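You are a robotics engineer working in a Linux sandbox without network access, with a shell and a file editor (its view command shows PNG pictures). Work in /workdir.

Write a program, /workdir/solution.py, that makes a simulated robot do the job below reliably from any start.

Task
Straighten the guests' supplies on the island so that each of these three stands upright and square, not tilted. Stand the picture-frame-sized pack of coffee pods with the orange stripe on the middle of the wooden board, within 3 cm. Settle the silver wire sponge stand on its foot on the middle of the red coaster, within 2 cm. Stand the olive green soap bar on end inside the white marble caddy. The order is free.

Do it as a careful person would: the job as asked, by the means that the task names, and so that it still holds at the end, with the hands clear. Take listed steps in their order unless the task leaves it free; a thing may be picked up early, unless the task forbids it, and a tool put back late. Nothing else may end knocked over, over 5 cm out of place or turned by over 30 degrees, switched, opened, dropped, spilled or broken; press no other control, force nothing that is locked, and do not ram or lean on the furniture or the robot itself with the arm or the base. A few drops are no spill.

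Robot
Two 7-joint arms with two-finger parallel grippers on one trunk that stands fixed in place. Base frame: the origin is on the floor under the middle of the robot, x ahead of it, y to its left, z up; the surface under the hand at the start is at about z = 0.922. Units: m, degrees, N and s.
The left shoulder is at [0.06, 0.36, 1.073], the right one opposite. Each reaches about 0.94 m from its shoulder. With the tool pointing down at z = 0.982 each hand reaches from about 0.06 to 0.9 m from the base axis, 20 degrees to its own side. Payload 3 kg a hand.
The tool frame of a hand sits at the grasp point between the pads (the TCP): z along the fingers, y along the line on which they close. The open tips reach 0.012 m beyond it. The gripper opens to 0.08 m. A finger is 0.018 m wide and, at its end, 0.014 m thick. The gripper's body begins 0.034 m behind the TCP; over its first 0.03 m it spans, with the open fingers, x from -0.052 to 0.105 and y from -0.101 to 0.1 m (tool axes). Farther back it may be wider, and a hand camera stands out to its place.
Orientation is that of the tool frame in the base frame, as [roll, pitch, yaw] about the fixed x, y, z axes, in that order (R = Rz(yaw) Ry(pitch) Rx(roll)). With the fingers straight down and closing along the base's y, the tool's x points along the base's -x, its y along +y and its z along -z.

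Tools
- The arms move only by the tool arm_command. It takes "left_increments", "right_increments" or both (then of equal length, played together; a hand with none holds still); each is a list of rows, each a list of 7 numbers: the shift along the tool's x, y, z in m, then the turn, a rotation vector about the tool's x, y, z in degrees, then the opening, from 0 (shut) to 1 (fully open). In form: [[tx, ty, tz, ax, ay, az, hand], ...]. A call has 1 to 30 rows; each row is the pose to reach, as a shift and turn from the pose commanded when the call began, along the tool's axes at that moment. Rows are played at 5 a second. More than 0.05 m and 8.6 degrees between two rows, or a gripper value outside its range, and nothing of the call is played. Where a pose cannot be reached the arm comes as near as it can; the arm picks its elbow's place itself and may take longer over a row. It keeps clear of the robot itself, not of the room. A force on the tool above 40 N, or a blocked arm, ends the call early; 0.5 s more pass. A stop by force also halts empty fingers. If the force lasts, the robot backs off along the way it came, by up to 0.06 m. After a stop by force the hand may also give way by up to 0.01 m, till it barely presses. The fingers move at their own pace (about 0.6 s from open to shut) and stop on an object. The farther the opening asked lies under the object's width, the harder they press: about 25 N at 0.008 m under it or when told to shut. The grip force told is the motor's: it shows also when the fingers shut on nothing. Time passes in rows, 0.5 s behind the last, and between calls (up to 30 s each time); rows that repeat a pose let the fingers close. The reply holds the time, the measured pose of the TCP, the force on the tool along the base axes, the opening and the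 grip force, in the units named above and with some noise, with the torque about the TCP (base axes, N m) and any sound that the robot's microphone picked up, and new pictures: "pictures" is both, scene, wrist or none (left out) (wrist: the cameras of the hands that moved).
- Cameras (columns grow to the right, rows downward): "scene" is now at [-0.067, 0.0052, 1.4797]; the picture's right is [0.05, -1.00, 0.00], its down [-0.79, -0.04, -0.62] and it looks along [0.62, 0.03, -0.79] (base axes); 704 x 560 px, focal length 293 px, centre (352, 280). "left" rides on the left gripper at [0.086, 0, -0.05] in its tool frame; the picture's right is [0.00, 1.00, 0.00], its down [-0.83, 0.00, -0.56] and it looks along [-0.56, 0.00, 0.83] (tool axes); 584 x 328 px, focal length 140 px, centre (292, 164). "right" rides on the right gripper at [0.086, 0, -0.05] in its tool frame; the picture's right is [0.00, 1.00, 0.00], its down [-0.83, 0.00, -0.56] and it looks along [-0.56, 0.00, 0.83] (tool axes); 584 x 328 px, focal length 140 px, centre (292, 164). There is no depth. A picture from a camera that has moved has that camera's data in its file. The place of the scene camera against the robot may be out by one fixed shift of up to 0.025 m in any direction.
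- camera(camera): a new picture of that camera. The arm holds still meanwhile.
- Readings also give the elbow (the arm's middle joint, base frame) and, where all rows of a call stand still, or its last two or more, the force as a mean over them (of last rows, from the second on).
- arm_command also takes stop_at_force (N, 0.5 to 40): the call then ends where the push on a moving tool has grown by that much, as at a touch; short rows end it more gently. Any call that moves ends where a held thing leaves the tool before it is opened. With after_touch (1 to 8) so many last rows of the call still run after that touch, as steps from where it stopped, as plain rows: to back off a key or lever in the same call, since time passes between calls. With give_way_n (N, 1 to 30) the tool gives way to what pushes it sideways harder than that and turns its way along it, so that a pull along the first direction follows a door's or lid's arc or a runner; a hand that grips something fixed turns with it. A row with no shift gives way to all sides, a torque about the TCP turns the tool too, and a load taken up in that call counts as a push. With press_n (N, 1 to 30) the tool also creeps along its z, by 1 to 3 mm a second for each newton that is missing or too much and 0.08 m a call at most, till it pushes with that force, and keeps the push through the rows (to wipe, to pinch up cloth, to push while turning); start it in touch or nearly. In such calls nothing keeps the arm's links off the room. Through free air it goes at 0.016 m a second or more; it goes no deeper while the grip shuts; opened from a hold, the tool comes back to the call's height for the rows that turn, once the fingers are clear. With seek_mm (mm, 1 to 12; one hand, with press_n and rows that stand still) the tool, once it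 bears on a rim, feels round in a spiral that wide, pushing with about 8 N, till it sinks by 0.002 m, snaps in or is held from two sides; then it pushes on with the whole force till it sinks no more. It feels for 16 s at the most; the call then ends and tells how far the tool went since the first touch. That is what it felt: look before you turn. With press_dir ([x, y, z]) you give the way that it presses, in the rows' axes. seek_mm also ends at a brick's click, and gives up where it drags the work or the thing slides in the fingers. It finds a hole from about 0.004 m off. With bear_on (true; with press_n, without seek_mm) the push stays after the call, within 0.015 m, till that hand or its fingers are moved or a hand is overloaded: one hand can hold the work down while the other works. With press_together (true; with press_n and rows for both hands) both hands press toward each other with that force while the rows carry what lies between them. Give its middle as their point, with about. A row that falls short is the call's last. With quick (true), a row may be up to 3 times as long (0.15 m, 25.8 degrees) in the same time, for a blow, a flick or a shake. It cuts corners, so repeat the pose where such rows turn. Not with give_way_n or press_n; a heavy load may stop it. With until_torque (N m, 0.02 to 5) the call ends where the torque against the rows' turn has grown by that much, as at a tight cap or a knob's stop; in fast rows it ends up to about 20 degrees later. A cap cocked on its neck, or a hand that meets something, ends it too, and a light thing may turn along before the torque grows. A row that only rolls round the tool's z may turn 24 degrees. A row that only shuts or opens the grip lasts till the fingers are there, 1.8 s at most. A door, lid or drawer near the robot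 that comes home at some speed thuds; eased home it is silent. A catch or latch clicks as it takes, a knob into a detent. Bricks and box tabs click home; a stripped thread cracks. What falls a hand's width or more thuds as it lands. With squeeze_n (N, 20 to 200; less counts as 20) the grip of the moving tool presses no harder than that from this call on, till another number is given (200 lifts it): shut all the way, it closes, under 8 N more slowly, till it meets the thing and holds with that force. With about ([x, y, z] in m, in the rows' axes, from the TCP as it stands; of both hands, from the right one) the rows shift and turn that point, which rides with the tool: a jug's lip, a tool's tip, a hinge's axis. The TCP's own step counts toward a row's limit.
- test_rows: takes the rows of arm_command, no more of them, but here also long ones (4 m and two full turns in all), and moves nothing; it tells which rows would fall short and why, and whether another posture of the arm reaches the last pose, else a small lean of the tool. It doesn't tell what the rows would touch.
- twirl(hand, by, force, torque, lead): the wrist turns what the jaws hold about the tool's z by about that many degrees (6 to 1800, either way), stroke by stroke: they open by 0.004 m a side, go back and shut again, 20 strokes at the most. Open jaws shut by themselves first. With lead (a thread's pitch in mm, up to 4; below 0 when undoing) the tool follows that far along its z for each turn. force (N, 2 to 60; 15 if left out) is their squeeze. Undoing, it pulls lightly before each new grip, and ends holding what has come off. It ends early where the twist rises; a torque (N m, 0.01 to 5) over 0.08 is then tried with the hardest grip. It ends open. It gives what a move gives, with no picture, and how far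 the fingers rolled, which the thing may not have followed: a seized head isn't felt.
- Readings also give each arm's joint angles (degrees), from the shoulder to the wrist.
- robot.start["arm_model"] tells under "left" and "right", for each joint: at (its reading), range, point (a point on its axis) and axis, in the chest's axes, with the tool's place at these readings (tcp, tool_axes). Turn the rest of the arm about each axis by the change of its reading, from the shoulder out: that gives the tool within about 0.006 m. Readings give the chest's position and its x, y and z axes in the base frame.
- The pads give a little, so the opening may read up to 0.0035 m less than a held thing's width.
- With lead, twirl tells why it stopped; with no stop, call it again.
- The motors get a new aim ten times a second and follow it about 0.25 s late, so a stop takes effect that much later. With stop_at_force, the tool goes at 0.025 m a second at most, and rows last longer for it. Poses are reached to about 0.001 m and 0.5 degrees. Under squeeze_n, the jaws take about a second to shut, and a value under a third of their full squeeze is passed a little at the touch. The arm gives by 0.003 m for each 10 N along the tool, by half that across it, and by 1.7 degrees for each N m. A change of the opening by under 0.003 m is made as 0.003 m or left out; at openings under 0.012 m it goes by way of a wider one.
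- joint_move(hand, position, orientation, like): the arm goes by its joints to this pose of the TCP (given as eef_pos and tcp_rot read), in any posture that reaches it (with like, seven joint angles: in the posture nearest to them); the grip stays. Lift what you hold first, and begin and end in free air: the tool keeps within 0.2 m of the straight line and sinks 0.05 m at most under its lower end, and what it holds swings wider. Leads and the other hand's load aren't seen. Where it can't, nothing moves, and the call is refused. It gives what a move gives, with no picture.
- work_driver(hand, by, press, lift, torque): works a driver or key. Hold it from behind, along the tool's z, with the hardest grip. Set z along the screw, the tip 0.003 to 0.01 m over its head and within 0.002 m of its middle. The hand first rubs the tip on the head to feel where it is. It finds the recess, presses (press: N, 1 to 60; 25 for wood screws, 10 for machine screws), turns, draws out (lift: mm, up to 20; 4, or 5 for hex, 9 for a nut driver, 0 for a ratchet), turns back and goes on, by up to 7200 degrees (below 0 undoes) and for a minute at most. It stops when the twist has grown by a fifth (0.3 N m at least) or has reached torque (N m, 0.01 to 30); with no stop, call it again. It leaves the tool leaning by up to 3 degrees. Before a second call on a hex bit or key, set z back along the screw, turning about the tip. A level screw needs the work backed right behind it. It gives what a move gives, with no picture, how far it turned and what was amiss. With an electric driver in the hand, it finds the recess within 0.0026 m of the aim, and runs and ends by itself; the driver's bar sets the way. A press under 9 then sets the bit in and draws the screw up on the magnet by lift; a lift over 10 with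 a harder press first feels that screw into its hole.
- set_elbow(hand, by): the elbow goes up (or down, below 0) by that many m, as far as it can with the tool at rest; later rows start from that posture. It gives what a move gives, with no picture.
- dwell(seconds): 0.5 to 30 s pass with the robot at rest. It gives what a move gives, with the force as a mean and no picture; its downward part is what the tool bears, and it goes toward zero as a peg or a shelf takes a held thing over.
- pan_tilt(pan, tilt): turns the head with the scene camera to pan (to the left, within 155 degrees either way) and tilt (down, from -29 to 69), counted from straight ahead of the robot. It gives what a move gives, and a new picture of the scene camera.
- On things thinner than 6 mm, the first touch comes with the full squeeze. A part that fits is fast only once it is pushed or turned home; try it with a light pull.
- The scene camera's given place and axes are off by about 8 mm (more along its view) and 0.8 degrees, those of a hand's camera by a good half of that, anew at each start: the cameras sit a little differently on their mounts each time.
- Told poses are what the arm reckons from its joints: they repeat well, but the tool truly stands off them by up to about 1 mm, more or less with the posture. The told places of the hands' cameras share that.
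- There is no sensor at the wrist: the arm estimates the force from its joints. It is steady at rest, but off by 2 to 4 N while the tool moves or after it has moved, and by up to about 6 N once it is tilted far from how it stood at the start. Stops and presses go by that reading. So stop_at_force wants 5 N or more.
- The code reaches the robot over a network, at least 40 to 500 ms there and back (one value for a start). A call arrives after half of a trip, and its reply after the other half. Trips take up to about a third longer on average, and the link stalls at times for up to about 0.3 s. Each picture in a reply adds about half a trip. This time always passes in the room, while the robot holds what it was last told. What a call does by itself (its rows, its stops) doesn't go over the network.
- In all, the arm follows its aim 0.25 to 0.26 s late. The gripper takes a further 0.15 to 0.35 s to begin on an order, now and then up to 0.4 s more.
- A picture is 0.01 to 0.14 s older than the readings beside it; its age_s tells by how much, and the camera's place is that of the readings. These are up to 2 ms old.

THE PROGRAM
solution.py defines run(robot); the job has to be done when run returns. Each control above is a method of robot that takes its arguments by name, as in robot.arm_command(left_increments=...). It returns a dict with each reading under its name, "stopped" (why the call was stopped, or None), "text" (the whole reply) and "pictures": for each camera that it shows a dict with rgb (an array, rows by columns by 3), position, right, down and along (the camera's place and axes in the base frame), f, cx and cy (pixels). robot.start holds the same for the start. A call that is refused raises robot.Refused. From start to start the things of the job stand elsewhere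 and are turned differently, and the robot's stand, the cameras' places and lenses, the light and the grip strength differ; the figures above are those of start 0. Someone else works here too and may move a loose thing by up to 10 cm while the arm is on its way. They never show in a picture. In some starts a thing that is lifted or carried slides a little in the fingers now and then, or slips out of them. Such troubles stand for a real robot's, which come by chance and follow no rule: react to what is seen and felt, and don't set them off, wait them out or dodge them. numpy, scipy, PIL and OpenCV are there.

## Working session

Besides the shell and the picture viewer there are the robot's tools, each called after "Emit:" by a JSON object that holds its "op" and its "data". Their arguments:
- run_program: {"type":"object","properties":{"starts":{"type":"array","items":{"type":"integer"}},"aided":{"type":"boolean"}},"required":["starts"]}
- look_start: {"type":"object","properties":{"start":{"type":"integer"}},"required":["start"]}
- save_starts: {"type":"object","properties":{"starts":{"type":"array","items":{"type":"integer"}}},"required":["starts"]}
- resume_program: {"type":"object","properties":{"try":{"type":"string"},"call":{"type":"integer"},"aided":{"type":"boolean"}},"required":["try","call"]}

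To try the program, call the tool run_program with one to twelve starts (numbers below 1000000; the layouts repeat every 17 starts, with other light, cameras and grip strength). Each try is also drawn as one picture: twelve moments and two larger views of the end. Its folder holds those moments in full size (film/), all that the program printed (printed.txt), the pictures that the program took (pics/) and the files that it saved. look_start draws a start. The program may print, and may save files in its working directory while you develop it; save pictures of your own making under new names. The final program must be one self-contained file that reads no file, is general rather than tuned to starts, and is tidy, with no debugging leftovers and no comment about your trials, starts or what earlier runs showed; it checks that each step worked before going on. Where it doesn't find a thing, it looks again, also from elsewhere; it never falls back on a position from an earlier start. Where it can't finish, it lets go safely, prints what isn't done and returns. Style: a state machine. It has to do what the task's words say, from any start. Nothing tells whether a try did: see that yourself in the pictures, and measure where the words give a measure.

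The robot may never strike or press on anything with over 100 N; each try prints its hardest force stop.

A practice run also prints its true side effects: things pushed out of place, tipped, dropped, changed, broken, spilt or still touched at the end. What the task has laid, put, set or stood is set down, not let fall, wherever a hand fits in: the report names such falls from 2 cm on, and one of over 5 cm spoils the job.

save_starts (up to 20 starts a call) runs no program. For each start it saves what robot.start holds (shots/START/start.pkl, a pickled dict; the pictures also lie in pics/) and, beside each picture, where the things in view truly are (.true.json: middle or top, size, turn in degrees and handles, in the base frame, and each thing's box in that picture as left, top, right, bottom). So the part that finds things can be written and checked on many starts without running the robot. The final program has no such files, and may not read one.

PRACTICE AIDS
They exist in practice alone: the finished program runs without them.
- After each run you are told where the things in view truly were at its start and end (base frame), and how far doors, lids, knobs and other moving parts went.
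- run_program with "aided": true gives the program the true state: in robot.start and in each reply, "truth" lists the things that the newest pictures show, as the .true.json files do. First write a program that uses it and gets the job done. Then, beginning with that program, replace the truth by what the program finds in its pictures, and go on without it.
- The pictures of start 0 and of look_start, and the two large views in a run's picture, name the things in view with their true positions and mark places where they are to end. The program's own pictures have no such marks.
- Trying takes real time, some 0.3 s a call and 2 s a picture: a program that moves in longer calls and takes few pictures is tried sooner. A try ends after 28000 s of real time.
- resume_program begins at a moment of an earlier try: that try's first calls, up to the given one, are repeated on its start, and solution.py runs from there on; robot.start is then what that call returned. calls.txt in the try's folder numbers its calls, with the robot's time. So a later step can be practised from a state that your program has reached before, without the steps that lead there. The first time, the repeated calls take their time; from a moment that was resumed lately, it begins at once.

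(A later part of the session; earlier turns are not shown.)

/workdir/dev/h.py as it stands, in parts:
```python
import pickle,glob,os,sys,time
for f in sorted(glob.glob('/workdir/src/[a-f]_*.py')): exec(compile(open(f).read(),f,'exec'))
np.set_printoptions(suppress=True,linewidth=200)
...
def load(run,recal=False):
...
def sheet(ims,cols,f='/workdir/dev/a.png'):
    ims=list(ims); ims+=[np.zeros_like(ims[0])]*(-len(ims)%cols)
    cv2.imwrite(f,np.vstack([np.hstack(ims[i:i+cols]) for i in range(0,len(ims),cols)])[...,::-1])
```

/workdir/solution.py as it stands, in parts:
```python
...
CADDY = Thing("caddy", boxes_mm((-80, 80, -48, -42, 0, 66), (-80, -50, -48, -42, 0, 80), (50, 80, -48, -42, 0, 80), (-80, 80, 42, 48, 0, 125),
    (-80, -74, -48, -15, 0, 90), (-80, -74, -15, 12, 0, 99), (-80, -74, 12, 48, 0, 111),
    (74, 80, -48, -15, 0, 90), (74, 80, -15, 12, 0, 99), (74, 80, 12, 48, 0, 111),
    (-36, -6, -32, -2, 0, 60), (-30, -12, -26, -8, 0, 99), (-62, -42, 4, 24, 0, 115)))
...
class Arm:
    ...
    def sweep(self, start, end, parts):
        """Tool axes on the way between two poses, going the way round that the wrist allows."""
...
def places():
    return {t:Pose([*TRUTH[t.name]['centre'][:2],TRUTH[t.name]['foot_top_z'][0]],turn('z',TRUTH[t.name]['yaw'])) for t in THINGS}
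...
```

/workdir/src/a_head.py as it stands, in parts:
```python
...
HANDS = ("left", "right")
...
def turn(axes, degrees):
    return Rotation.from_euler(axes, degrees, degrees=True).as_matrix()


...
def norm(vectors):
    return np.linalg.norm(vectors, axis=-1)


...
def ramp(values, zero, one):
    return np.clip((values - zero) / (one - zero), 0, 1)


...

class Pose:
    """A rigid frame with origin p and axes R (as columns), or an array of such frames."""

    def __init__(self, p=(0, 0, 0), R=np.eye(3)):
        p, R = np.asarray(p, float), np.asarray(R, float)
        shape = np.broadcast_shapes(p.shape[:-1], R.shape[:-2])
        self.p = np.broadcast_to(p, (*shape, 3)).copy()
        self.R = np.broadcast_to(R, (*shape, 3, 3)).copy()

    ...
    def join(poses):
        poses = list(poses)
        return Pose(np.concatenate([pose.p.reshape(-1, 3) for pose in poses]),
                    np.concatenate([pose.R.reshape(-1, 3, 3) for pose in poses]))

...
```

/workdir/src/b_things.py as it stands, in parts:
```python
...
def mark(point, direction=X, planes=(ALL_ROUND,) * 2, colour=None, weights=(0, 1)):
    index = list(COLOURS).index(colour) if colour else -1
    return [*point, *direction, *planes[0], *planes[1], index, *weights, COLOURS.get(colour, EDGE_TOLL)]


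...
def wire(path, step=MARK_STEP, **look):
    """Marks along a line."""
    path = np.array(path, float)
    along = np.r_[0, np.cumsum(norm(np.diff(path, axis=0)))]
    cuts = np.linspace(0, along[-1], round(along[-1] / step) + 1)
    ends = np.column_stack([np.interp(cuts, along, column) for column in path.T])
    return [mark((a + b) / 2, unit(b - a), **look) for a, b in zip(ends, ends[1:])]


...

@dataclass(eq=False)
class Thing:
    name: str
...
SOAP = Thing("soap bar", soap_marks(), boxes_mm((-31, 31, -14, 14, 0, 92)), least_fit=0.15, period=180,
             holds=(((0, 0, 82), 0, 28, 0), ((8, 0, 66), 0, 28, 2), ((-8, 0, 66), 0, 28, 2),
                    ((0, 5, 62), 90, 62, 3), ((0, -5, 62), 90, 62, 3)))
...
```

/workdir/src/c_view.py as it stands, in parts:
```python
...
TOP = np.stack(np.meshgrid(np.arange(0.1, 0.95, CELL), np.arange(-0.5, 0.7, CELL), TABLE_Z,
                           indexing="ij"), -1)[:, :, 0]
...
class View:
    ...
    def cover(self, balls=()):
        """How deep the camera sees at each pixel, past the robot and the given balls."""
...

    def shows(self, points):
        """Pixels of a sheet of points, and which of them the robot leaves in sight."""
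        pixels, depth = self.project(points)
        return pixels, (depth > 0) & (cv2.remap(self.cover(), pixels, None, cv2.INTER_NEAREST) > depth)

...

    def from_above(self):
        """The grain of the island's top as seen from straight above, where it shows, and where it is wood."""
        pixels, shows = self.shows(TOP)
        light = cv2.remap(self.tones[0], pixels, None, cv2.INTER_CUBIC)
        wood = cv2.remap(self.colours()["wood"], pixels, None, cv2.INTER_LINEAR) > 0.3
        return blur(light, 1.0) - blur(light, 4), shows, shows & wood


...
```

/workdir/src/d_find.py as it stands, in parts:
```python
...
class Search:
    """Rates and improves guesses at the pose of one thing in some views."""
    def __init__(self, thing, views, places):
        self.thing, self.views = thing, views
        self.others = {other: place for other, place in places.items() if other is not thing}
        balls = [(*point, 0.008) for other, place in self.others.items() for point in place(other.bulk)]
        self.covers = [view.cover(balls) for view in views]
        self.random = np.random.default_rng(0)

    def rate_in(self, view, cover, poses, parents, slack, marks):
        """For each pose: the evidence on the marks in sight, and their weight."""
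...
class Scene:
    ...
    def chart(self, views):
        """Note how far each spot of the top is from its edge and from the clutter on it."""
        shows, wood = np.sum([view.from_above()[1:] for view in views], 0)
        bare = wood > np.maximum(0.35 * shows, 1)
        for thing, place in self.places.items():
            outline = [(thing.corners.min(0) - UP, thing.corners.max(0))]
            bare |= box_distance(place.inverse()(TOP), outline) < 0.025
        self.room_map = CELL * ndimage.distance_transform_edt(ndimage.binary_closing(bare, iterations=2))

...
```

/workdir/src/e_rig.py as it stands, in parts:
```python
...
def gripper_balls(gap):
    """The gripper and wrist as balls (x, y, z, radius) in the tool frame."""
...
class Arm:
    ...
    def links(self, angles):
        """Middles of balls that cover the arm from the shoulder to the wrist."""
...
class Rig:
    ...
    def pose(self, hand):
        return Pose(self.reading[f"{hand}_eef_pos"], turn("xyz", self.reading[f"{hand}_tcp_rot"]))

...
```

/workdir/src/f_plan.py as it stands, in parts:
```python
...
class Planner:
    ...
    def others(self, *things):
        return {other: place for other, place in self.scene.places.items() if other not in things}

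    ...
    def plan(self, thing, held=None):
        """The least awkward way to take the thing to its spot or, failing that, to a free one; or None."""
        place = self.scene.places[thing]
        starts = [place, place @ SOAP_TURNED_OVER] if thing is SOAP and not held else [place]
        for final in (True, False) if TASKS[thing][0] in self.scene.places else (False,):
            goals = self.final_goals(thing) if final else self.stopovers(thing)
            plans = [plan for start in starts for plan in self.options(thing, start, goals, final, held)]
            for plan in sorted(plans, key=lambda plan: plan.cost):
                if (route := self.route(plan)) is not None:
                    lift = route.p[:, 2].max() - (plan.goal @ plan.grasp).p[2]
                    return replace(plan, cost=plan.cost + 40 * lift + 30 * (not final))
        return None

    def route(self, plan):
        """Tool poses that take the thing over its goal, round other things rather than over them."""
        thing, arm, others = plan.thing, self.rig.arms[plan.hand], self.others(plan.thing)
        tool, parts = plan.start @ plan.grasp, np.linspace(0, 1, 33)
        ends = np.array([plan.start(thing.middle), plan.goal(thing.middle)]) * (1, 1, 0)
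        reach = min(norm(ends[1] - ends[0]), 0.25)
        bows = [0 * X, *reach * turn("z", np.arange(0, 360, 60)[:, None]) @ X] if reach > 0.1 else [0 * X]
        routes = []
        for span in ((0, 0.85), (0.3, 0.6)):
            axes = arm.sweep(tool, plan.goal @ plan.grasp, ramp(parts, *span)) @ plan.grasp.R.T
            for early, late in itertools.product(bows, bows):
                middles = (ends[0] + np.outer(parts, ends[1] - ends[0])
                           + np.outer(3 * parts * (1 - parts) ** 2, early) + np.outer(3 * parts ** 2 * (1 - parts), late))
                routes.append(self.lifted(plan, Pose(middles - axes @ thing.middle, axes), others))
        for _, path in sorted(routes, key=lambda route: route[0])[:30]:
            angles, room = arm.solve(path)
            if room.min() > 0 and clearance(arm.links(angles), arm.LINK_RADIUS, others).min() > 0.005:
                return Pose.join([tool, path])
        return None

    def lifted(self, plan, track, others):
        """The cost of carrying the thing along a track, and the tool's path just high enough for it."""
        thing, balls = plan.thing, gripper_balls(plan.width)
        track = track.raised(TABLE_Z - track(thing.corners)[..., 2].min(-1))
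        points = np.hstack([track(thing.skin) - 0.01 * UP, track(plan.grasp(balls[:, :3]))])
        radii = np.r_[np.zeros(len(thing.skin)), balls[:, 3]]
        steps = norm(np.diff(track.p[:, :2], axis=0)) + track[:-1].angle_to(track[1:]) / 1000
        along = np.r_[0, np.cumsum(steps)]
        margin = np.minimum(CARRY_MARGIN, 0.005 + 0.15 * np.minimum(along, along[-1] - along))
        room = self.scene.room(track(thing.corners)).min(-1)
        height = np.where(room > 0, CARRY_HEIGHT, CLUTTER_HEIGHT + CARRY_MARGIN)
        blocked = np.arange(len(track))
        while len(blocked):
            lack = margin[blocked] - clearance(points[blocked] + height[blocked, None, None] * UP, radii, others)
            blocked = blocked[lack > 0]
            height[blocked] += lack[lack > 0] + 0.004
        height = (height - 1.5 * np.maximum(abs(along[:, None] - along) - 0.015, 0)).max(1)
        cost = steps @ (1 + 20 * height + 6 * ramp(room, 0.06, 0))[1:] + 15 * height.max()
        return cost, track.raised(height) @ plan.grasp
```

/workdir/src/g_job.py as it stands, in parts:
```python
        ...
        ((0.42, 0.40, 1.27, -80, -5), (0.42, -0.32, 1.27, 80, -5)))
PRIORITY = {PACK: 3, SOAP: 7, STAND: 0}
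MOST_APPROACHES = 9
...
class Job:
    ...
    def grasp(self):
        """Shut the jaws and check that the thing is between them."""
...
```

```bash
            views += self.rig.look(HANDS)
        return views + self.rig.look(["scene"])


def run(robot):
    Job(robot).run()
E
sed -i 's/^FULL_GAP = 0.08/MIDDLE_OF_WORK = (0.45, 0.08, TABLE_Z)\nFULL_GAP = 0.08/' src/a_head.py
cat > dev/trace.py <<'E'


import pickle, time, traceback
LOG=[]; TRUTH={}; TAG=['survey']
NAMES={'pack of refillable pods':PACK,'wire sponge stand':STAND,'olive soap bar':SOAP,'wooden board':BOARD,'silicone coaster':COASTER,'marble caddy':CADDY}
def log(*a): print(*a,file=open('log.txt','a'))
def _look(self,cameras=CAMERAS):
    out=[]
    for c in cameras:
        r=self.robot.camera(camera=c)
        for t in r.get('truth',[]):
            if t['name'] in NAMES: TRUTH[NAMES[t['name']].name]=t
        LOG.append(dict(camera=c,pic=r['pictures'][c],reading={k:v for k,v in self.reading.items() if k not in('pictures','truth')},tag=TAG[0],places={t.name:(p.p,p.R) for t,p in JOB.scene.places.items()}))
        out.append(View(c,r['pictures'][c],self))
    for l in LOG[-len(cameras):]: l['truth']=dict(TRUTH); l['group']=len(LOG)
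    return out
Rig.look=_look
_play=Rig.play
def play(self,*a,**k):
    ok=_play(self,*a,**k)
    if not ok: log('   play:',(self.reading['stopped'] or '')[:90],[x[:170] for x in self.reading['text'].split('\n') if 'reach' in x or 'sound' in x.lower()])
    return ok
Rig.play=play
def fmt(t,p): return '%s(%.0f %.0f %.0f y%.0f t%.0f)'%(t.name[:4],*(p(t.middle)*1e3),p.yaw,p.tilt)
TRAIL=[]
def traced(name):
    f=getattr(Job,name)
    def g(self):
        TAG[0]=name; b=dict(self.scene.places); t0=time.process_time(); n=f(self); P=self.scene.places; p=self.plan
        ch=[fmt(t,P[t])+(' true%s y%s t%s'%(TRUTH[t.name]['centre'],TRUTH[t.name]['yaw'],TRUTH[t.name]['tilt']) if t.name in TRUTH else '') for t in P if b.get(t) is not P[t]]
        log('%5.0f %s>%s v%d cpu%.1f'%(self.rig.reading['time_s'],name,n.name,len(LOG),time.process_time()-t0),*ch,*['LOST '+t.name for t in self.scene.lost],
            '%s %s w%.0f lean%.0f cost%.1f final%d %s'%(p.thing.name,p.hand,p.width*1e3,180-p.grasp.tilt,p.cost,p.final,fmt(p.thing,p.goal)) if p and name in('choose','aim') else '', 'gap%.1f'%(1e3*self.rig.gap(p.hand)) if p and self.gripping else '')
        if name=='choose' and n.name=='APPROACH': TRAIL.append(' '+p.thing.name[:2]+'~'*(not p.final))
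        if n.name=='RECOVER': TRAIL.append('!'+name[:3])
        if name=='approach' and n.name=='CHOOSE': TRAIL.append('M')
        if name=='seek': TRAIL.append('?'+''.join('%s%.0f'%(t.name[:2],P[t].tilt) for t in P if t not in b))
        return n
    setattr(Job,name,g)
for s in State:
    if s.name!='DONE': traced(s.name.lower())
def run(robot):
    global JOB
    JOB=Job(robot)
    try: JOB.run()
    except Exception: log(traceback.format_exc()); print(traceback.format_exc()[-400:])
    print(''.join(TRAIL))
    pickle.dump(dict(start={k:v for k,v in robot.start.items() if k!='pictures'},log=LOG,room=JOB.scene.room_map,mounts={k:(m.p,m.R) for k,m in JOB.rig.mounts.items()}),open('log.pkl','wb'))
E
cat > dev/t11.py <<'E'
exec(open('/workdir/dev/h.py').read())
ims=[]
print({t.name:len(t.rests()) for t in TASKS})
for r in RUNS[int(sys.argv[1])::2]:
    V,rig=load(r); S=V[:10]; sc=Scene(); T=S[9].truth
    for t in THINGS:
        if t in S[0].truth and norm(S[0].truth[t].p-T[t].p)>.003: print('MOVED',t.name,[ (v.truth[t].p).round(3) for v in S[2::2]])
    sc.places=dict(T); sc.chart(S); pl=Planner(rig,sc); out=[]
    im=np.dstack([np.clip(sc.room_map*2000,0,120)+60*(sc.room_map>0)]*3).astype(np.uint8); px=lambda p:np.rint((p[...,1::-1]-TOP[0,0,1::-1])/CELL).astype(np.int32)
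    for t,p in T.items(): cv2.polylines(im,[cv2.convexHull(px(p(t.corners)))],True,(255,255,0))
    todo=list(TASKS); t0=time.time()
    while todo:
        ps=[p for p in (pl.plan(t) for t in todo) if p]; p=min(ps,key=lambda p:p.cost-{PACK:3,SOAP:7,STAND:0}[p.thing]); R=pl.route(p); todo.remove(p.thing)
        out.append('%s %s c%.1f f%d h%.0f'%(p.thing.name[:4],p.hand,p.cost,p.final,1e3*(R.p[:,2].max()-R.p[0,2]))); sc.places[p.thing]=p.goal
        for q in R.p: cv2.circle(im,px(q).tolist(),2,(min(255,(q[2]-R.p[0,2])*2000),0,255*(p.thing is SOAP)),-1)
    print(r,out,round(time.time()-t0)); ims.append(cv2.resize(im[::-1,::-1],None,fx=.75,fy=.75))
sheet(ims,2,f'dev/m{sys.argv[1]}.png')
E
export OMP_NUM_THREADS=1 OPENBLAS_NUM_THREADS=1; python dev/t11.py 0 > /tmp/o0 2>&1 & python dev/t11.py 1 > /tmp/o1 2>&1; wait; cat /tmp/o0 /tmp/o1; python dev/mont.py dev/a.png 2 1 dev/m0.png dev/m1.png
```

```text
{'pack of pods': 6, 'soap bar': 6, 'sponge stand': 11}
005_start17 ['pack left c2.0 f1 h54', 'spon left c1.1 f1 h30', 'soap left c9.6 f1 h109'] 12
005_start19 ['pack right c1.3 f1 h54', 'soap right c8.3 f1 h91', 'spon left c2.0 f1 h54'] 11
005_start21 ['pack right c3.8 f1 h117', 'soap left c8.1 f1 h95', 'spon left c1.1 f1 h30'] 11
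005_start26 ['pack left c1.3 f1 h54', 'spon right c1.3 f1 h35', 'soap left c9.4 f1 h121'] 13
005_start28 ['pack right c2.9 f1 h94', 'soap left c8.5 f1 h107', 'spon right c1.3 f1 h30'] 11
005_start31 ['pack left c2.7 f1 h54', 'spon left c1.2 f1 h35', 'soap left c8.6 f1 h95'] 14
{'pack of pods': 6, 'soap bar': 6, 'sponge stand': 11}
005_start18 ['pack right c1.8 f1 h54', 'soap left c8.1 f1 h95', 'spon left c1.6 f1 h30'] 12
005_start20 ['pack right c1.4 f1 h54', 'spon right c1.2 f1 h30', 'soap left c9.1 f1 h120'] 11
005_start24 ['pack right c1.3 f1 h54', 'spon right c1.1 f1 h30', 'soap left c8.7 f1 h106'] 10
005_start27 ['pack right c1.4 f1 h54', 'spon left c1.1 f1 h30', 'soap left c9.5 f1 h120'] 13
005_start29 ['pack right c1.4 f1 h54', 'spon left c1.2 f1 h34', 'soap left c13.0 f1 h127'] 13
005_start33 ['pack left c3.6 f1 h55', 'spon right c1.3 f1 h35', 'soap left c9.6 f1 h125'] 16
```

View /workdir/dev/a.png

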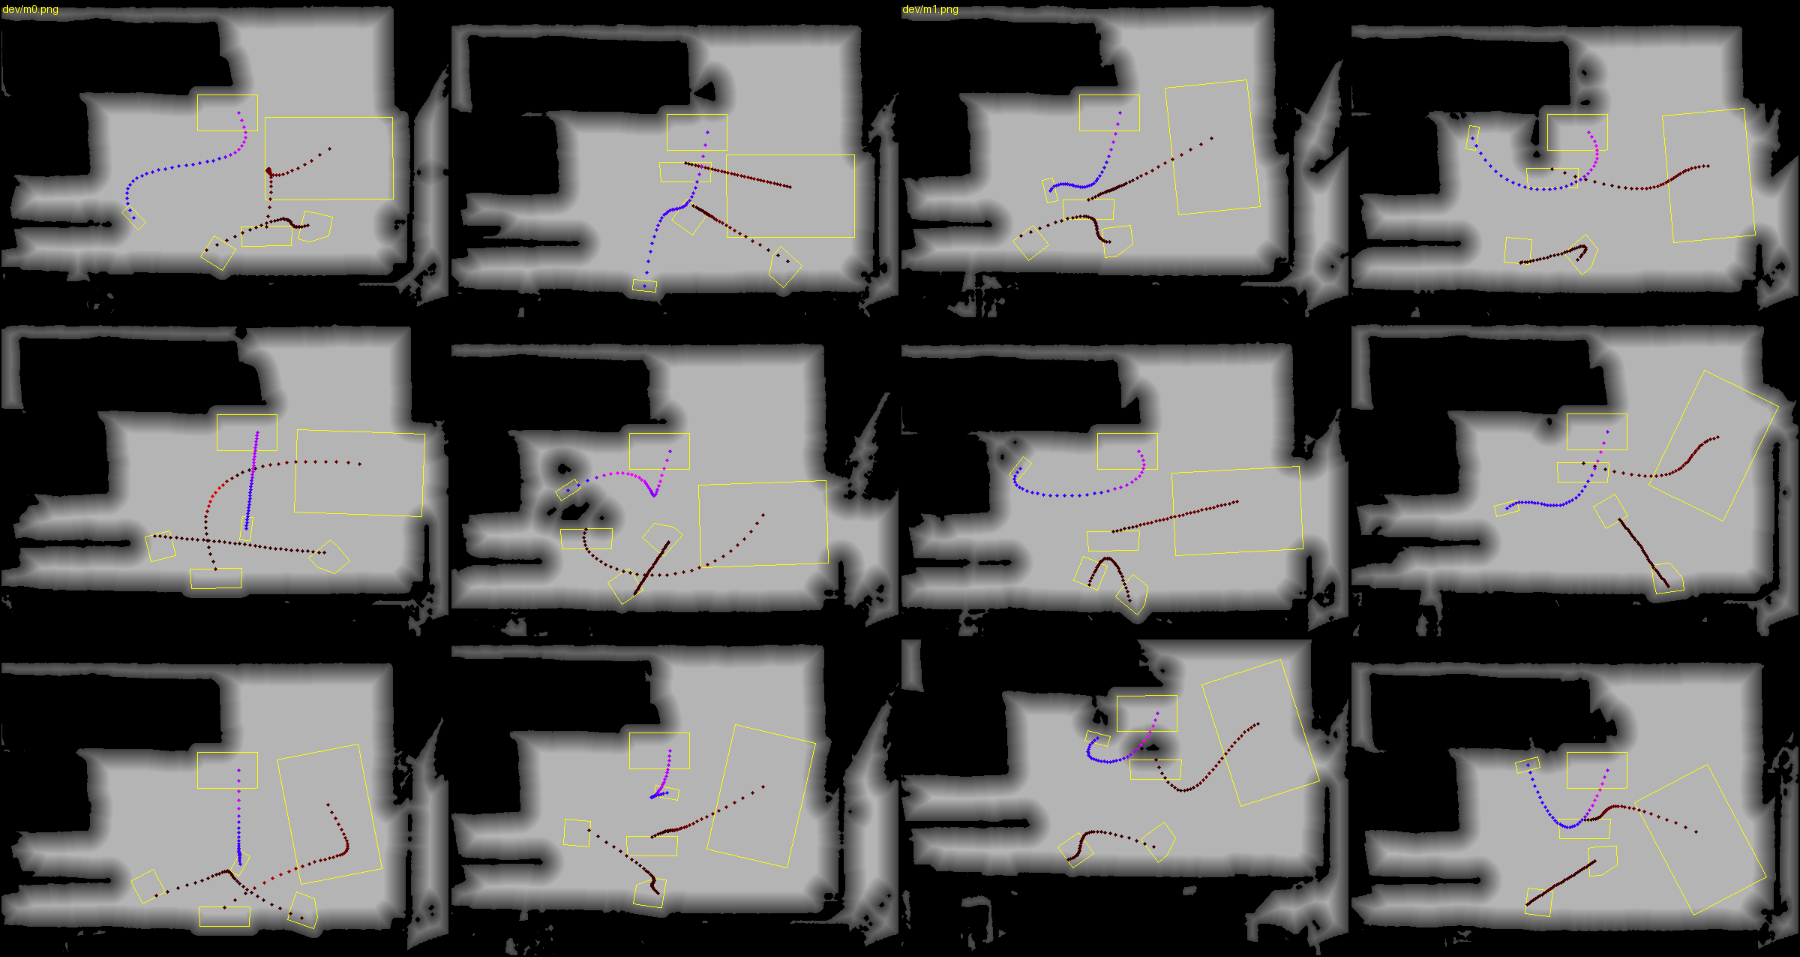

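```bash
cd /workdir && python - <<'E'
def sub(f,*pairs):
    s=open('/workdir/src/'+f).read()
    for a,b in pairs:
        assert a in s,(f,a); s=s.replace(a,b)
    open('/workdir/src/'+f,'w').write(s)
open('/workdir/dev/ed.py','w').write('''def sub(f,*pairs):
    f=f if '/' in f else 'src/'+f
    s=open('/workdir/'+f).read()
    for p in pairs:
        if len(p)==3:
            i=s.index(p[0]); j=s.index(p[1],i) if p[1] else len(s); s=s[:i]+p[2]+s[j:]
        else:
            assert p[0] in s,(f,p[0]); s=s.replace(*p)
    open('/workdir/'+f,'w').write(s)
''')
exec(open('/workdir/dev/ed.py').read())
sub('a_head.py',('class Pose:','''def divide(path, count):
    """Points that cut a line of straight pieces into so many equal parts."""
    path = np.array(path, float)
    along = np.r_[0, np.cumsum(norm(np.diff(path, axis=0)))]
    return np.column_stack([np.interp(np.linspace(0, along[-1], count + 1), along, column) for column in path.T])


class Pose:'''))
sub('b_things.py',('    path = np.array(path, float)\n','    return [mark((a + b)','    ends = divide(path, round(norm(np.diff(path, axis=0)).sum() / step))\n'))
sub('c_view.py',('def shows(self, points):','def shows(self, points, balls=()):'),('the robot leaves in sight','the robot and the balls leave in sight'),('cv2.remap(self.cover(), pixels','cv2.remap(self.cover(balls), pixels'),('def from_above(self):','def from_above(self, balls=()):'),('self.shows(TOP)','self.shows(TOP, balls)'))
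sub('d_find.py',('''        balls = [(*point, 0.008) for other, place in self.others.items() for point in place(other.bulk)]
''',''),('view.cover(balls)','view.cover(bulk_of(self.others))'),('@dataclass\nclass Fit','''def bulk_of(places):
    return [(*point, 0.008) for thing, place in places.items() for point in place(thing.bulk)]


@dataclass
class Fit'''),('view.from_above()','view.from_above(bulk_of(self.places))'),('wood > np.maximum(0.35 * shows, 1)','wood > 0.3 * shows'),('iterations=2','iterations=3'))
sub('f_plan.py',('        reach = min(','        for _, path in sorted','''        legs = [0 * X]
        if norm(ends[1] - ends[0]) > 0.08:
            legs += list(0.13 * turn("z", plan.goal.yaw + np.arange(0, 360, 60)[:, None]) @ X)
        routes = []
        for span in ((0, 0.8), (0.3, 0.6)):
            axes = arm.sweep(tool, plan.goal @ plan.grasp, ramp(parts, *span)) @ plan.grasp.R.T
            for first, last in itertools.product(legs, legs):
                middles = divide([ends[0], ends[0] + first, ends[1] + last, ends[1]], len(parts) - 1)
                for _ in range(3):
                    middles[1:-1] = (middles[:-2] + middles[1:-1] + middles[2:]) / 3
                routes.append(self.lifted(plan, Pose(middles - axes @ thing.middle, axes), others))
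'''),('40 * lift','60 * lift'),('6 * ramp(room, 0.06, 0)','4 * ramp(room, 0.05, 0)'))
sub('g_job.py',('PACK: 3, SOAP: 7','PACK: 3, SOAP: 9'))
E
cat > dev/build.sh <<'E'
cd /workdir; cat src/[a-g]_*.py "$@" > solution.py; python -c "import solution"; wc -l solution.py
E
sh dev/build.sh dev/trace.py; export OMP_NUM_THREADS=1 OPENBLAS_NUM_THREADS=1; python dev/t11.py 0 > /tmp/o0 2>&1 & python dev/t11.py 1 > /tmp/o1 2>&1; wait; cat /tmp/o0 /tmp/o1
```

```text
1384 solution.py
{'pack of pods': 6, 'soap bar': 6, 'sponge stand': 11}
005_start17 ['pack left c2.6 f1 h54', 'spon left c1.6 f1 h30', 'soap left c11.4 f1 h105'] 12
005_start19 ['pack right c1.9 f1 h54', 'spon left c1.5 f1 h30', 'soap right c12.2 f1 h129'] 13
005_start21 ['soap left c9.9 f1 h95', 'pack right c1.9 f1 h54', 'spon left c1.6 f1 h30'] 10
005_start26 ['pack left c2.8 f1 h68', 'spon right c1.9 f1 h35', 'soap left c10.6 f1 h104'] 13
005_start28 ['pack right c5.4 f1 h112', 'spon right c2.1 f1 h36', 'soap left c10.4 f1 h105'] 12
005_start31 ['pack left c3.4 f1 h54', 'spon left c1.9 f1 h35', 'soap left c10.8 f1 h102'] 14
{'pack of pods': 6, 'soap bar': 6, 'sponge stand': 11}
005_start18 ['pack right c2.4 f1 h54', 'spon left c2.1 f1 h30', 'soap left c10.4 f1 h105'] 13
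005_start20 ['pack right c2.0 f1 h54', 'spon right c1.7 f1 h30', 'soap left c10.4 f1 h105'] 11
005_start24 ['pack right c1.9 f1 h54', 'spon right c1.6 f1 h30', 'soap left c10.6 f1 h105'] 10
005_start27 ['pack right c2.1 f1 h54', 'spon left c1.6 f1 h30', 'soap left c10.8 f1 h105'] 12
005_start29 ['pack right c2.1 f1 h54', 'spon left c1.5 f1 h30', 'soap left c14.1 f1 h104'] 13
005_start33 ['pack left c4.2 f1 h55', 'spon right c1.6 f1 h30', 'soap left c10.7 f1 h105'] 15
```

Emit:
{"op": "run_program", "data": {"starts": [17,20,21,8], "aided": true}}

```text
start 17: the program ran to its end; ended at 290 s after 156 calls; force stops 0; side effects: none; picture: runs/006_start17/film.png
truly, at the start (base frame, m): pack of refillable pods middle [0.319, -0.012, 1.004], turned -90.0 degrees; serving board top [0.527, -0.179, 0.944], turned -90.0 degrees; wire sponge stand middle [0.342, -0.143, 1.014], turned -13.0 degrees; silicone coaster middle [0.274, 0.117, 0.924], turned -32.0 degrees; olive soap bar middle [0.369, 0.342, 0.968], turned -136.0 degrees; marble caddy well top [0.647, 0.091, 0.929], turned -90.0 degrees; wooden board middle [0.527, -0.179, 0.933], turned -90.0 degrees; bottle stopper middle [0.661, 0.143, 0.983], turned -96.0 degrees; bottle stopper middle [0.63, 0.112, 0.975], turned -96.0 degrees; marble caddy middle [0.647, 0.091, 0.985], turned -90.0 degrees; sprung end of the grey-tipped tension rod middle [0.35, 0.467, 0.93], slid to -0.0 (shut 0.0, open 0.05); sprung end of the white-tipped tension rod middle [0.592, -0.419, 0.885], slid to -0.0 (shut 0.0, open 0.05)
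truly, at the end (base frame, m): pack of refillable pods middle [0.534, -0.18, 1.026], turned -90.0 degrees; serving board top [0.527, -0.179, 0.944], turned -90.0 degrees; wire sponge stand middle [0.27, 0.129, 1.019], turned -32.0 degrees; silicone coaster middle [0.274, 0.117, 0.924], turned -32.0 degrees; olive soap bar middle [0.646, 0.063, 0.975], turned -180.0 degrees; sprung end of the grey-tipped tension rod middle [0.35, 0.467, 0.93], slid to -0.0 (shut 0.0, open 0.05); wooden board middle [0.527, -0.179, 0.933], turned -90.0 degrees; white-tipped tension rod middle [0.403, -0.419, 0.885], turned 0.0 degrees; hand towel middle [0.575, 0.598, 0.933], its own corners [[0.487, 0.46, 0.925], [0.494, 0.457, 0.93], [0.501, 0.459, 0.936], [0.488, 0.475, 0.941]], 26% lying open; grey-tipped tension rod middle [0.35, 0.655, 0.93], turned -90.0 degrees; sprung end of the white-tipped tension rod middle [0.592, -0.419, 0.885], slid to -0.0 (shut 0.0, open 0.05)
truly, parts that move: sprung end of the grey-tipped tension rod slides from 0 (shut) to 50 (open) mm: -0 at the start, -0 to -0 on the way, -0 at the end; sprung end of the white-tipped tension rod slides from 0 (shut) to 50 (open) mm: -0 at the start, -0 to -0 on the way, -0 at the end; right island drawer slides from 0 (shut) to 300 (open) mm: 0 at the start, 0 to 0 on the way, 0 at the end; left island drawer slides from 0 (shut) to 300 (open) mm: 0 at the start, 0 to 0 on the way, 0 at the end
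 pa sp so!car?so0 so

start 20: the program ran to its end; ended at 229 s after 143 calls; force stops 0; side effects: none; picture: runs/006_start20/film.png
truly, at the start (base frame, m): pack of refillable pods middle [0.474, 0.159, 1.004], turned -90.0 degrees; serving board top [0.481, -0.258, 0.944], turned -175.0 degrees; wire sponge stand middle [0.27, 0.075, 1.014], turned 39.0 degrees; silicone coaster middle [0.28, 0.251, 0.924], turned 85.0 degrees; olive soap bar middle [0.581, 0.372, 0.968], turned 171.0 degrees; marble caddy well top [0.597, 0.091, 0.929], turned -90.0 degrees; marble caddy middle [0.597, 0.091, 0.985], turned -90.0 degrees; bottle stopper middle [0.58, 0.112, 0.975], turned -96.0 degrees; sprung end of the grey-tipped tension rod middle [0.3, 0.467, 0.93], slid to -0.0 (shut 0.0, open 0.05); bottle stopper middle [0.611, 0.143, 0.983], turned -96.0 degrees; wooden board middle [0.481, -0.258, 0.933], turned -175.0 degrees; hand towel middle [0.525, 0.598, 0.933], its own corners [[0.437, 0.46, 0.925], [0.444, 0.457, 0.93], [0.451, 0.459, 0.936], [0.438, 0.475, 0.941]], 26% lying open; grey-tipped tension rod middle [0.3, 0.655, 0.93], turned -90.0 degrees; right island drawer middle [0.331, -0.021, 0.784], slid to 0.0 (shut 0.0, open 0.3)
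truly, at the end (base frame, m): pack of refillable pods middle [0.481, -0.258, 1.026], turned -86.0 degrees; serving board top [0.481, -0.258, 0.944], turned -175.0 degrees; wire sponge stand middle [0.271, 0.244, 1.019], turned 85.0 degrees; silicone coaster middle [0.28, 0.251, 0.924], turned 85.0 degrees; olive soap bar middle [0.597, 0.065, 0.975], turned 180.0 degrees; marble caddy well top [0.597, 0.091, 0.929], turned -90.0 degrees; hand towel middle [0.525, 0.598, 0.933], its own corners [[0.437, 0.46, 0.925], [0.444, 0.457, 0.93], [0.451, 0.459, 0.936], [0.438, 0.475, 0.941]], 26% lying open; grey-tipped tension rod middle [0.3, 0.655, 0.93], turned -90.0 degrees; sprung end of the grey-tipped tension rod middle [0.3, 0.467, 0.93], slid to -0.0 (shut 0.0, open 0.05); bottle stopper middle [0.58, 0.112, 0.975], turned -96.0 degrees; bottle stopper middle [0.611, 0.143, 0.983], turned -96.0 degrees; marble caddy middle [0.597, 0.091, 0.985], turned -90.0 degrees
truly, parts that move: sprung end of the grey-tipped tension rod slides from 0 (shut) to 50 (open) mm: -0 at the start, -0 to -0 on the way, -0 at the end; right island drawer slides from 0 (shut) to 300 (open) mm: 0 at the start, 0 to 0 on the way, 0 at the end; sprung end of the white-tipped tension rod slides from 0 (shut) to 50 (open) mm: -0 at the start, -0 to -0 on the way, -0 at the end; left island drawer slides from 0 (shut) to 300 (open) mm: 0 at the start, 0 to 0 on the way, 0 at the end
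Not done: the sponge stand does not stand at its place (coaster).
 pa so sp

start 21: the program ran to its end; ended at 361 s after 205 calls; force stops 0; side effects: none; picture: runs/006_start21/film.png
truly, at the start (base frame, m): pack of refillable pods middle [0.257, 0.123, 1.004], turned -90.0 degrees; serving board top [0.538, -0.26, 0.944], turned 88.0 degrees; wire sponge stand middle [0.308, -0.18, 1.014], turned -50.0 degrees; silicone coaster middle [0.343, 0.271, 0.924], turned -77.0 degrees; olive soap bar middle [0.39, 0.042, 0.968], turned -7.0 degrees; marble caddy well top [0.646, 0.041, 0.929], turned -90.0 degrees; wooden board middle [0.538, -0.26, 0.933], turned 88.0 degrees; bottle stopper middle [0.66, 0.093, 0.983], turned -96.0 degrees; bottle stopper middle [0.629, 0.062, 0.975], turned -96.0 degrees; marble caddy middle [0.646, 0.041, 0.985], turned -90.0 degrees; sprung end of the grey-tipped tension rod middle [0.35, 0.417, 0.93], slid to -0.0 (shut 0.0, open 0.05)
truly, at the end (base frame, m): pack of refillable pods middle [0.538, -0.26, 1.026], turned -91.0 degrees; serving board top [0.538, -0.26, 0.944], turned 89.0 degrees; wire sponge stand middle [0.347, 0.284, 1.019], turned -77.0 degrees; silicone coaster middle [0.343, 0.271, 0.924], turned -77.0 degrees; olive soap bar middle [0.647, 0.012, 0.975], turned 0.0 degrees; sprung end of the grey-tipped tension rod middle [0.35, 0.417, 0.93], slid to -0.0 (shut 0.0, open 0.05); wooden board middle [0.538, -0.26, 0.933], turned 89.0 degrees; hand towel middle [0.575, 0.549, 0.933], its own corners [[0.486, 0.41, 0.925], [0.494, 0.407, 0.93], [0.501, 0.409, 0.936], [0.488, 0.425, 0.941]], 26% lying open; grey-tipped tension rod middle [0.35, 0.605, 0.93], turned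 -90.0 degrees; white-tipped tension rod middle [0.403, -0.469, 0.885], turned 0.0 degrees; sprung end of the white-tipped tension rod middle [0.592, -0.469, 0.885], slid to -0.0 (shut 0.0, open 0.05)
truly, parts that move: sprung end of the grey-tipped tension rod slides from 0 (shut) to 50 (open) mm: -0 at the start, -0 to -0 on the way, -0 at the end; sprung end of the white-tipped tension rod slides from 0 (shut) to 50 (open) mm: -0 at the start, -0 to -0 on the way, -0 at the end; right island drawer slides from 0 (shut) to 300 (open) mm: 0 at the start, 0 to 0 on the way, 0 at the end; left island drawer slides from 0 (shut) to 300 (open) mm: 0 at the start, 0 to 0 on the way, 0 at the end
 so!car?so0 pa!car?pa0 pa so!car?so0 so sp

start 8: the program ran to its end; ended at 472 s after 305 calls; force stops 0; side effects: none; picture: runs/006_start8/film.png
truly, at the start (base frame, m): pack of refillable pods middle [0.408, 0.143, 1.004], turned -90.0 degrees; serving board top [0.76, -0.238, 0.944], turned 174.0 degrees; wire sponge stand middle [0.373, -0.128, 1.014], turned -135.0 degrees; silicone coaster middle [0.319, 0.065, 0.924], turned -162.0 degrees; olive soap bar middle [0.331, 0.271, 0.968], turned 48.0 degrees; marble caddy well top [0.696, -0.009, 0.929], turned -90.0 degrees; wooden board middle [0.76, -0.238, 0.933], turned 174.0 degrees; marble caddy middle [0.696, -0.009, 0.985], turned -90.0 degrees; bottle stopper middle [0.679, 0.012, 0.975], turned -96.0 degrees; sprung end of the grey-tipped tension rod middle [0.4, 0.367, 0.93], slid to -0.0 (shut 0.0, open 0.05); hand towel middle [0.625, 0.499, 0.933], its own corners [[0.536, 0.36, 0.925], [0.544, 0.357, 0.93], [0.551, 0.359, 0.936], [0.538, 0.375, 0.941]], 26% lying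 open; bottle stopper middle [0.71, 0.043, 0.983], turned -96.0 degrees; hand towel middle [0.839, 0.299, 0.928], its own corners [[0.751, 0.017, 0.925], [0.754, 0.017, 0.931], [0.757, 0.574, 0.931], [0.754, 0.577, 0.925]], 53% lying open; sprung end of the white-tipped tension rod middle [0.642, -0.519, 0.885], slid to -0.0 (shut 0.0, open 0.05); white-tipped tension rod middle [0.453, -0.519, 0.885], turned 0.0 degrees; grey-tipped tension rod middle [0.4, 0.555, 0.93], turned -90.0 degrees
truly, at the end (base frame, m): pack of refillable pods middle [0.76, -0.237, 1.026], turned -96.0 degrees; serving board top [0.76, -0.238, 0.944], turned 174.0 degrees; wire sponge stand middle [0.33, 0.058, 1.019], turned -161.0 degrees; silicone coaster middle [0.319, 0.065, 0.924], turned -162.0 degrees; olive soap bar middle [0.331, 0.271, 0.968], turned 48.0 degrees; sprung end of the grey-tipped tension rod middle [0.4, 0.367, 0.93], slid to -0.0 (shut 0.0, open 0.05); grey-tipped tension rod middle [0.4, 0.555, 0.93], turned -90.0 degrees; hand towel middle [0.625, 0.499, 0.933], its own corners [[0.536, 0.36, 0.925], [0.544, 0.357, 0.93], [0.551, 0.359, 0.936], [0.538, 0.375, 0.941]], 26% lying open; white-tipped tension rod middle [0.453, -0.519, 0.885], turned 0.0 degrees
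truly, parts that move: sprung end of the grey-tipped tension rod slides from 0 (shut) to 50 (open) mm: -0 at the start, -0 to -0 on the way, -0 at the end; sprung end of the white-tipped tension rod slides from 0 (shut) to 50 (open) mm: -0 at the start, -0 to -0 on the way, -0 at the end; right island drawer slides from 0 (shut) to 300 (open) mm: 0 at the start, 0 to 0 on the way, 0 at the end; left island drawer slides from 0 (shut) to 300 (open) mm: 0 at the start, 0 to 0 on the way, 0 at the end
Not done: the soap bar does not stand at its place (caddy).
 pa sp sp soM?ca0 soM?ca0 soM?ca0 soM?ca0 soM?ca0 soM?ca0 soM?ca0 soM?ca0 soM?ca0
```

```bash
cd /workdir && cut -c1-330 runs/006_start8/log.txt | head -34; echo; tail -4 runs/006_start20/log.txt | cut -c1-600; grep -A3 "left the tool" runs/006_start{17,21}/log.txt -h | cut -c1-260
```

```text
   14 survey>CHOOSE v10 cpu24.5 coas(318 65 924 y19 t0) true[0.319, 0.065, 0.924] y-162.0 t0 soap(330 272 968 y47 t0) true[0.331, 0.271, 0.968] y48.0 t0 pack(407 143 1004 y-90 t0) true[0.408, 0.143, 1.004] y-90.0 t0 cadd(696 -8 984 y-90 t0) true[0.696, -0.009, 0.985] y-90.0 t0 wood(760 -237 933 y-6 t0) true[0.76, -0.238, 0.933] 
   14 choose>APPROACH v10 cpu6.7 pack of pods right w2 lean20 cost3.7 final1 pack(760 -237 1026 y-96 t0) 
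   60 approach>GRASP v16 cpu3.6  
   65 grasp>CARRY v19 cpu2.7 pack(408 143 1004 y-90 t0) true[0.408, 0.143, 1.004] y-90.0 t0  gap2.4
   74 carry>AIM v19 cpu0.0 pack(689 -268 1056 y-96 t0) true[0.408, 0.143, 1.004] y-90.0 t0  gap2.4
   76 aim>CARRY v22 cpu0.7 pack(689 -268 1056 y-96 t0) true[0.689, -0.268, 1.056] y-96.0 t0 pack of pods right w2 lean20 cost3.1 final1 pack(760 -237 1026 y-96 t0) gap2.4
   78 carry>AIM v22 cpu0.0 pack(760 -237 1047 y-96 t0) true[0.689, -0.268, 1.056] y-96.0 t0  gap2.4
   80 aim>SET_DOWN v25 cpu0.7 pack(760 -237 1047 y-96 t0) true[0.76, -0.237, 1.047] y-96.0 t0 pack of pods right w2 lean20 cost2.5 final1 pack(760 -237 1026 y-96 t0) gap2.4
   play: stopped in row 15 (right hand): the force on the tool changed by as much as was asked; the []
   86 set_down>RELEASE v25 cpu0.0 pack(760 -238 1026 y-96 t0) true[0.76, -0.237, 1.047] y-96.0 t0  gap2.4
   89 release>CHOOSE v28 cpu1.5 pack(760 -237 1026 y-96 t0) true[0.76, -0.237, 1.026] y-96.0 t0  
   89 choose>APPROACH v28 cpu2.4 sponge stand left w32 lean0 cost1.9 final1 spon(329 60 1020 y-161 t0) 
  116 approach>GRASP v34 cpu2.9  
  119 grasp>CARRY v37 cpu0.9 spon(372 -128 1014 y-134 t0) true[0.373, -0.128, 1.014] y-135.0 t0  gap32.1
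  122 carry>AIM v37 cpu0.0 spon(386 10 1050 y-161 t0) true[0.373, -0.128, 1.014] y-135.0 t0  gap31.8
  125 aim>CARRY v40 cpu0.7 spon(383 9 1023 y-161 t0) true[0.385, 0.003, 1.021] y-160.0 t5 sponge stand left w32 lean1 cost1.6 final1 spon(329 60 1020 y-161 t0) gap31.8
  127 carry>AIM v40 cpu0.0 spon(329 60 1044 y-161 t0) true[0.385, 0.003, 1.021] y-160.0 t5  gap31.8
  129 aim>SET_DOWN v43 cpu0.8 spon(329 60 1045 y-161 t0) true[0.332, 0.055, 1.042] y-161.0 t5 sponge stand left w32 lean1 cost1.5 final1 spon(329 60 1020 y-161 t0) gap31.8
   play: stopped in row 8 (left hand): the force on the tool changed by as much as was asked; the c []
  134 set_down>RELEASE v43 cpu0.0 spon(329 60 1024 y-161 t0) true[0.332, 0.055, 1.042] y-161.0 t5  gap31.8
  137 release>CHOOSE v46 cpu1.4 spon(331 50 1020 y-156 t0) true[0.331, 0.049, 1.019] y-157.0 t0  
  137 choose>APPROACH v46 cpu2.0 sponge stand left w32 lean0 cost1.5 final1 spon(329 60 1020 y-161 t0) 
  158 approach>GRASP v52 cpu2.9  
  160 grasp>CARRY v55 cpu0.7 spon(332 51 1020 y-156 t1) true[0.331, 0.049, 1.019] y-157.0 t0  gap31.8
  163 carry>AIM v55 cpu0.0 spon(330 58 1044 y-161 t0) true[0.331, 0.049, 1.019] y-157.0 t0  gap31.8
  165 aim>SET_DOWN v58 cpu0.7 spon(328 58 1025 y-161 t1) true[0.329, 0.057, 1.024] y-160.0 t1 sponge stand left w32 lean1 cost1.6 final1 spon(329 60 1020 y-161 t0) gap31.8
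   play: stopped in row 12 (left hand): the force on the tool changed by as much as was asked; the  []
  170 set_down>RELEASE v58 cpu0.0 spon(330 60 1020 y-161 t0) true[0.329, 0.057, 1.024] y-160.0 t1  gap31.8
  173 release>CHOOSE v61 cpu1.8 spon(330 59 1020 y-159 t0) true[0.33, 0.058, 1.019] y-161.0 t0  
  173 choose>APPROACH v61 cpu2.1 soap bar right w28 lean10 cost11.9 final1 soap(696 -36 975 y0 t0) 
  192 approach>CHOOSE v67 cpu3.0 LOST caddy  
  192 choose>SEEK v67 cpu0.0 LOST caddy soap bar right w28 lean10 cost11.9 final1 soap(696 -36 975 y0 t0) 
  204 seek>CHOOSE v74 cpu3.0 cadd(695 -9 984 y-89 t0) true[0.696, -0.009, 0.985] y-90.0 t0  
  204 choose>APPROACH v74 cpu1.5 soap bar right w28 lean10 cost11.9 final1 soap(695 -37 975 y1 t0) 

  222 set_down>AIM v76 cpu0.0 spon(271 243 1044 y85 t0) true[0.27, 0.243, 1.044] y85.0 t0  gap32.0
  222 aim>FINISH v79 cpu0.6 sponge stand right w32 lean0 cost1.5 final1 spon(271 243 1020 y85 t0) gap32.0
   play:  ['right hand out of reach, approached as far as the arm can: row 5 (row 5: the arm would meet the other arm; short by 0.005 m and 0.0 degrees)']
  229 finish>DONE v79 cpu0.0  
   play: stopped in row 15 (left hand): the held thing left the tool; the commanded pose is now the []
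  186 carry>RECOVER v58 cpu0.0 soap(454 179 999 y27 t1) true[0.369, 0.342, 0.968] y-136.0 t0  gap0.0
  190 recover>CHOOSE v58 cpu0.0 LOST soap bar  
  190 choose>SEEK v58 cpu0.0 LOST soap bar soap bar left w28 lean10 cost11.3 final1 soap(646 63 975 y0 t0) 
--
   play: stopped in row 15 (left hand): the held thing left the tool; the commanded pose is now the []
   70 carry>RECOVER v19 cpu0.0 soap(561 23 1063 y0 t0) true[0.39, 0.042, 0.968] y-7.0 t0  gap0.0
   75 recover>CHOOSE v19 cpu0.0 LOST soap bar  
   75 choose>SEEK v19 cpu0.0 LOST soap bar soap bar left w28 lean0 cost9.9 final1 soap(646 13 975 y0 t0) 
--
   play: stopped in row 6 (right hand): the held thing left the tool; the commanded pose is now the []
  130 carry>RECOVER v38 cpu0.0 pack(521 -236 1051 y-91 t0) true[0.496, -0.199, 1.029] y-92.0 t1  gap0.0
  134 recover>CHOOSE v38 cpu0.0 LOST pack of pods  
  134 choose>SEEK v38 cpu0.0 LOST pack of pods pack of pods right w2 lean1 cost1.5 final1 pack(538 -260 1026 y-92 t0) 
--
   play: stopped in row 5 (left hand): the held thing left the tool; the commanded pose is now the  []
  226 carry>RECOVER v69 cpu0.0 soap(532 19 1028 y-176 t0) true[0.531, 0.02, 0.968] y4.0 t0  gap0.0
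  230 recover>CHOOSE v69 cpu0.0 LOST soap bar  
  230 choose>SEEK v69 cpu0.0 LOST soap bar soap bar left w28 lean0 cost10.1 final1 soap(646 13 975 y-180 t0) 
```

```bash
cd /workdir && sed -n 22,34p runs/006_start20/log.txt | cut -c1-260; cat > dev/t12.py <<'E'
exec(open('/workdir/dev/h.py').read())
ims=[]
V,rig=load('006_start20'); v=V[-1]; print({k:x for k,x in v.reading.items() if 'joint' in k or 'eef' in k})
for r,idx in (('006_start20',[-1]),('005_start19',None),('005_start21',None),('005_start28',None),('005_start20',None),('005_start24',None),('005_start26',None),('005_start33',None),('005_start17',None)):
    W,rg=load(r); last=None
    for w in W:
        rd=w.reading
        if rd['text']==last: continue
        last=rd['text']; rg.reading=rd; B={}
        for h in HANDS:
            g=gripper_balls(.05); L=rg.arms[h].links(np.array(rd[h+'_joint angles'])); B[h]=np.r_[np.c_[L,np.full(len(L),.062)],np.c_[rg.pose(h)(g[:,:3]),g[:,3]]]
        a,b=B.values(); d=norm(a[:,None,:3]-b[:,:3])-a[:,None,3]-b[:,3]
        if d.min()<.06 or 'other arm' in last: print(r,w.tag[:9],d.min().round(3),np.unravel_index(d.argmin(),d.shape)[0],np.unravel_index(d.argmin(),d.shape)[1],'other arm' in last,end=' | ')
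ims+=[cv2.resize(x.rgb,(584,328)) for x in V[-3:]]
V,rig=load('006_start8'); S=V[64:67]; T=S[0].truth; s=Search(CADDY,S,T)
for v,c in zip(S,s.covers):
    P=Pose.join([T[CADDY]]); print(s.rate_in(v,c,P,P,.0015,CADDY.marks).ravel()/len(CADDY.marks))
    ims.append(cv2.resize((v.rgb*np.where(c<5,.7,1)[...,None]+(c<5)[...,None]*[0,60,0]).astype(np.uint8),(584,328)))
sheet(ims,3)
E
python dev/t12.py
```

```text
  152 choose>APPROACH v46 cpu0.8 sponge stand right w32 lean0 cost1.7 final1 spon(271 243 1020 y85 t0) 
  176 approach>GRASP v52 cpu3.1 spon(269 74 1014 y38 t0) true[0.27, 0.075, 1.014] y39.0 t0  
  180 grasp>CARRY v55 cpu1.2 spon(269 74 1014 y38 t0) true[0.27, 0.075, 1.014] y39.0 t0  gap32.0
  183 carry>AIM v55 cpu0.0 spon(270 169 1044 y79 t0) true[0.27, 0.075, 1.014] y39.0 t0  gap32.0
  186 aim>CARRY v58 cpu0.7 spon(270 169 1044 y79 t0) true[0.27, 0.17, 1.044] y79.0 t0 sponge stand right w32 lean0 cost1.5 final1 spon(271 243 1020 y85 t0) gap32.0
  188 carry>AIM v58 cpu0.0 spon(270 242 1045 y85 t0) true[0.27, 0.17, 1.044] y79.0 t0  gap32.0
  191 aim>SET_DOWN v61 cpu0.6 spon(270 242 1045 y85 t0) true[0.27, 0.243, 1.045] y84.0 t1 sponge stand right w32 lean0 cost1.5 final1 spon(271 243 1020 y85 t0) gap32.0
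   play:  ['right hand out of reach, approached as far as the arm can: row 3 (row 3: the arm would meet the other arm; short by 0.005 m and 0.0 degrees)']
  194 set_down>AIM v61 cpu0.0 spon(271 243 1045 y85 t0) true[0.27, 0.243, 1.045] y84.0 t1  gap32.0
  197 aim>SET_DOWN v64 cpu0.7 spon(271 243 1045 y85 t0) true[0.271, 0.244, 1.045] y85.0 t0 sponge stand right w32 lean0 cost1.5 final1 spon(271 243 1020 y85 t0) gap32.0
   play:  ['right hand out of reach, approached as far as the arm can: row 3 (row 3: the arm would meet the other arm; short by 0.005 m and 0.0 degrees)']
  200 set_down>AIM v64 cpu0.0 spon(271 242 1045 y85 t0) true[0.271, 0.244, 1.045] y85.0 t0  gap32.0
  202 aim>SET_DOWN v67 cpu0.7 spon(271 242 1045 y85 t0) true[0.271, 0.243, 1.045] y85.0 t0 sponge stand right w32 lean0 cost1.5 final1 spon(271 243 1020 y85 t0) gap32.0
{'left_eef_pos': [0.4492, 0.6032, 1.2148], 'left_joint angles': [-40.8, 1.5, 0.8, 94.5, 16.4, 114.1, -149.0], 'right_eef_pos': [0.2487, 0.2458, 1.1121], 'right_joint angles': [28.9, 20.4, 51.2, 94.0, -16.5, 73.5, -1.5], "right joints allow a turn about the tool's z of": [0.0, -140.0]}
005_start19 hover spo -0.022 13 9 True | 005_start19 at sponge -0.023 13 9 True | 005_start21 hover spo -0.018 13 10 True | 005_start21 at sponge 0.038 13 10 False | 005_start28 over spon -0.01 9 13 False | 005_start28 left spon -0.028 9 13 True | 005_start28 review -0.02 9 13 True | 005_start28 hover soa -0.016 26 50 True | 005_start20 over spon -0.01 9 13 False | 005_start20 left spon -0.027 9 13 True | 005_start20 review -0.015 9 13 True | 005_start20 hover soa -0.009 8 12 False | 005_start20 at soap b 0.009 8 12 False | 005_start20 over soap 0.017 4 45 False | 005_start20 left soap 0.037 4 44 False | 005_start24 over spon 0.03 9 13 False | 005_start24 left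 spon 0.009 9 13 False | 005_start26 over pack 0.057 13 12 False | 005_start26 left pack 0.04 13 12 False | 005_start26 over spon 0.035 9 13 False | 005_start26 left spon 0.012 9 13 False | 005_start33 over spon 0.014 9 13 False | 005_start33 left spon -0.011 9 13 False | 005_start17 hover spo 0.026 13 10 False | [0.04209022 0.9999999 ]
[0.06605703 0.32066506]
[0.02114015 0.06175772]
```

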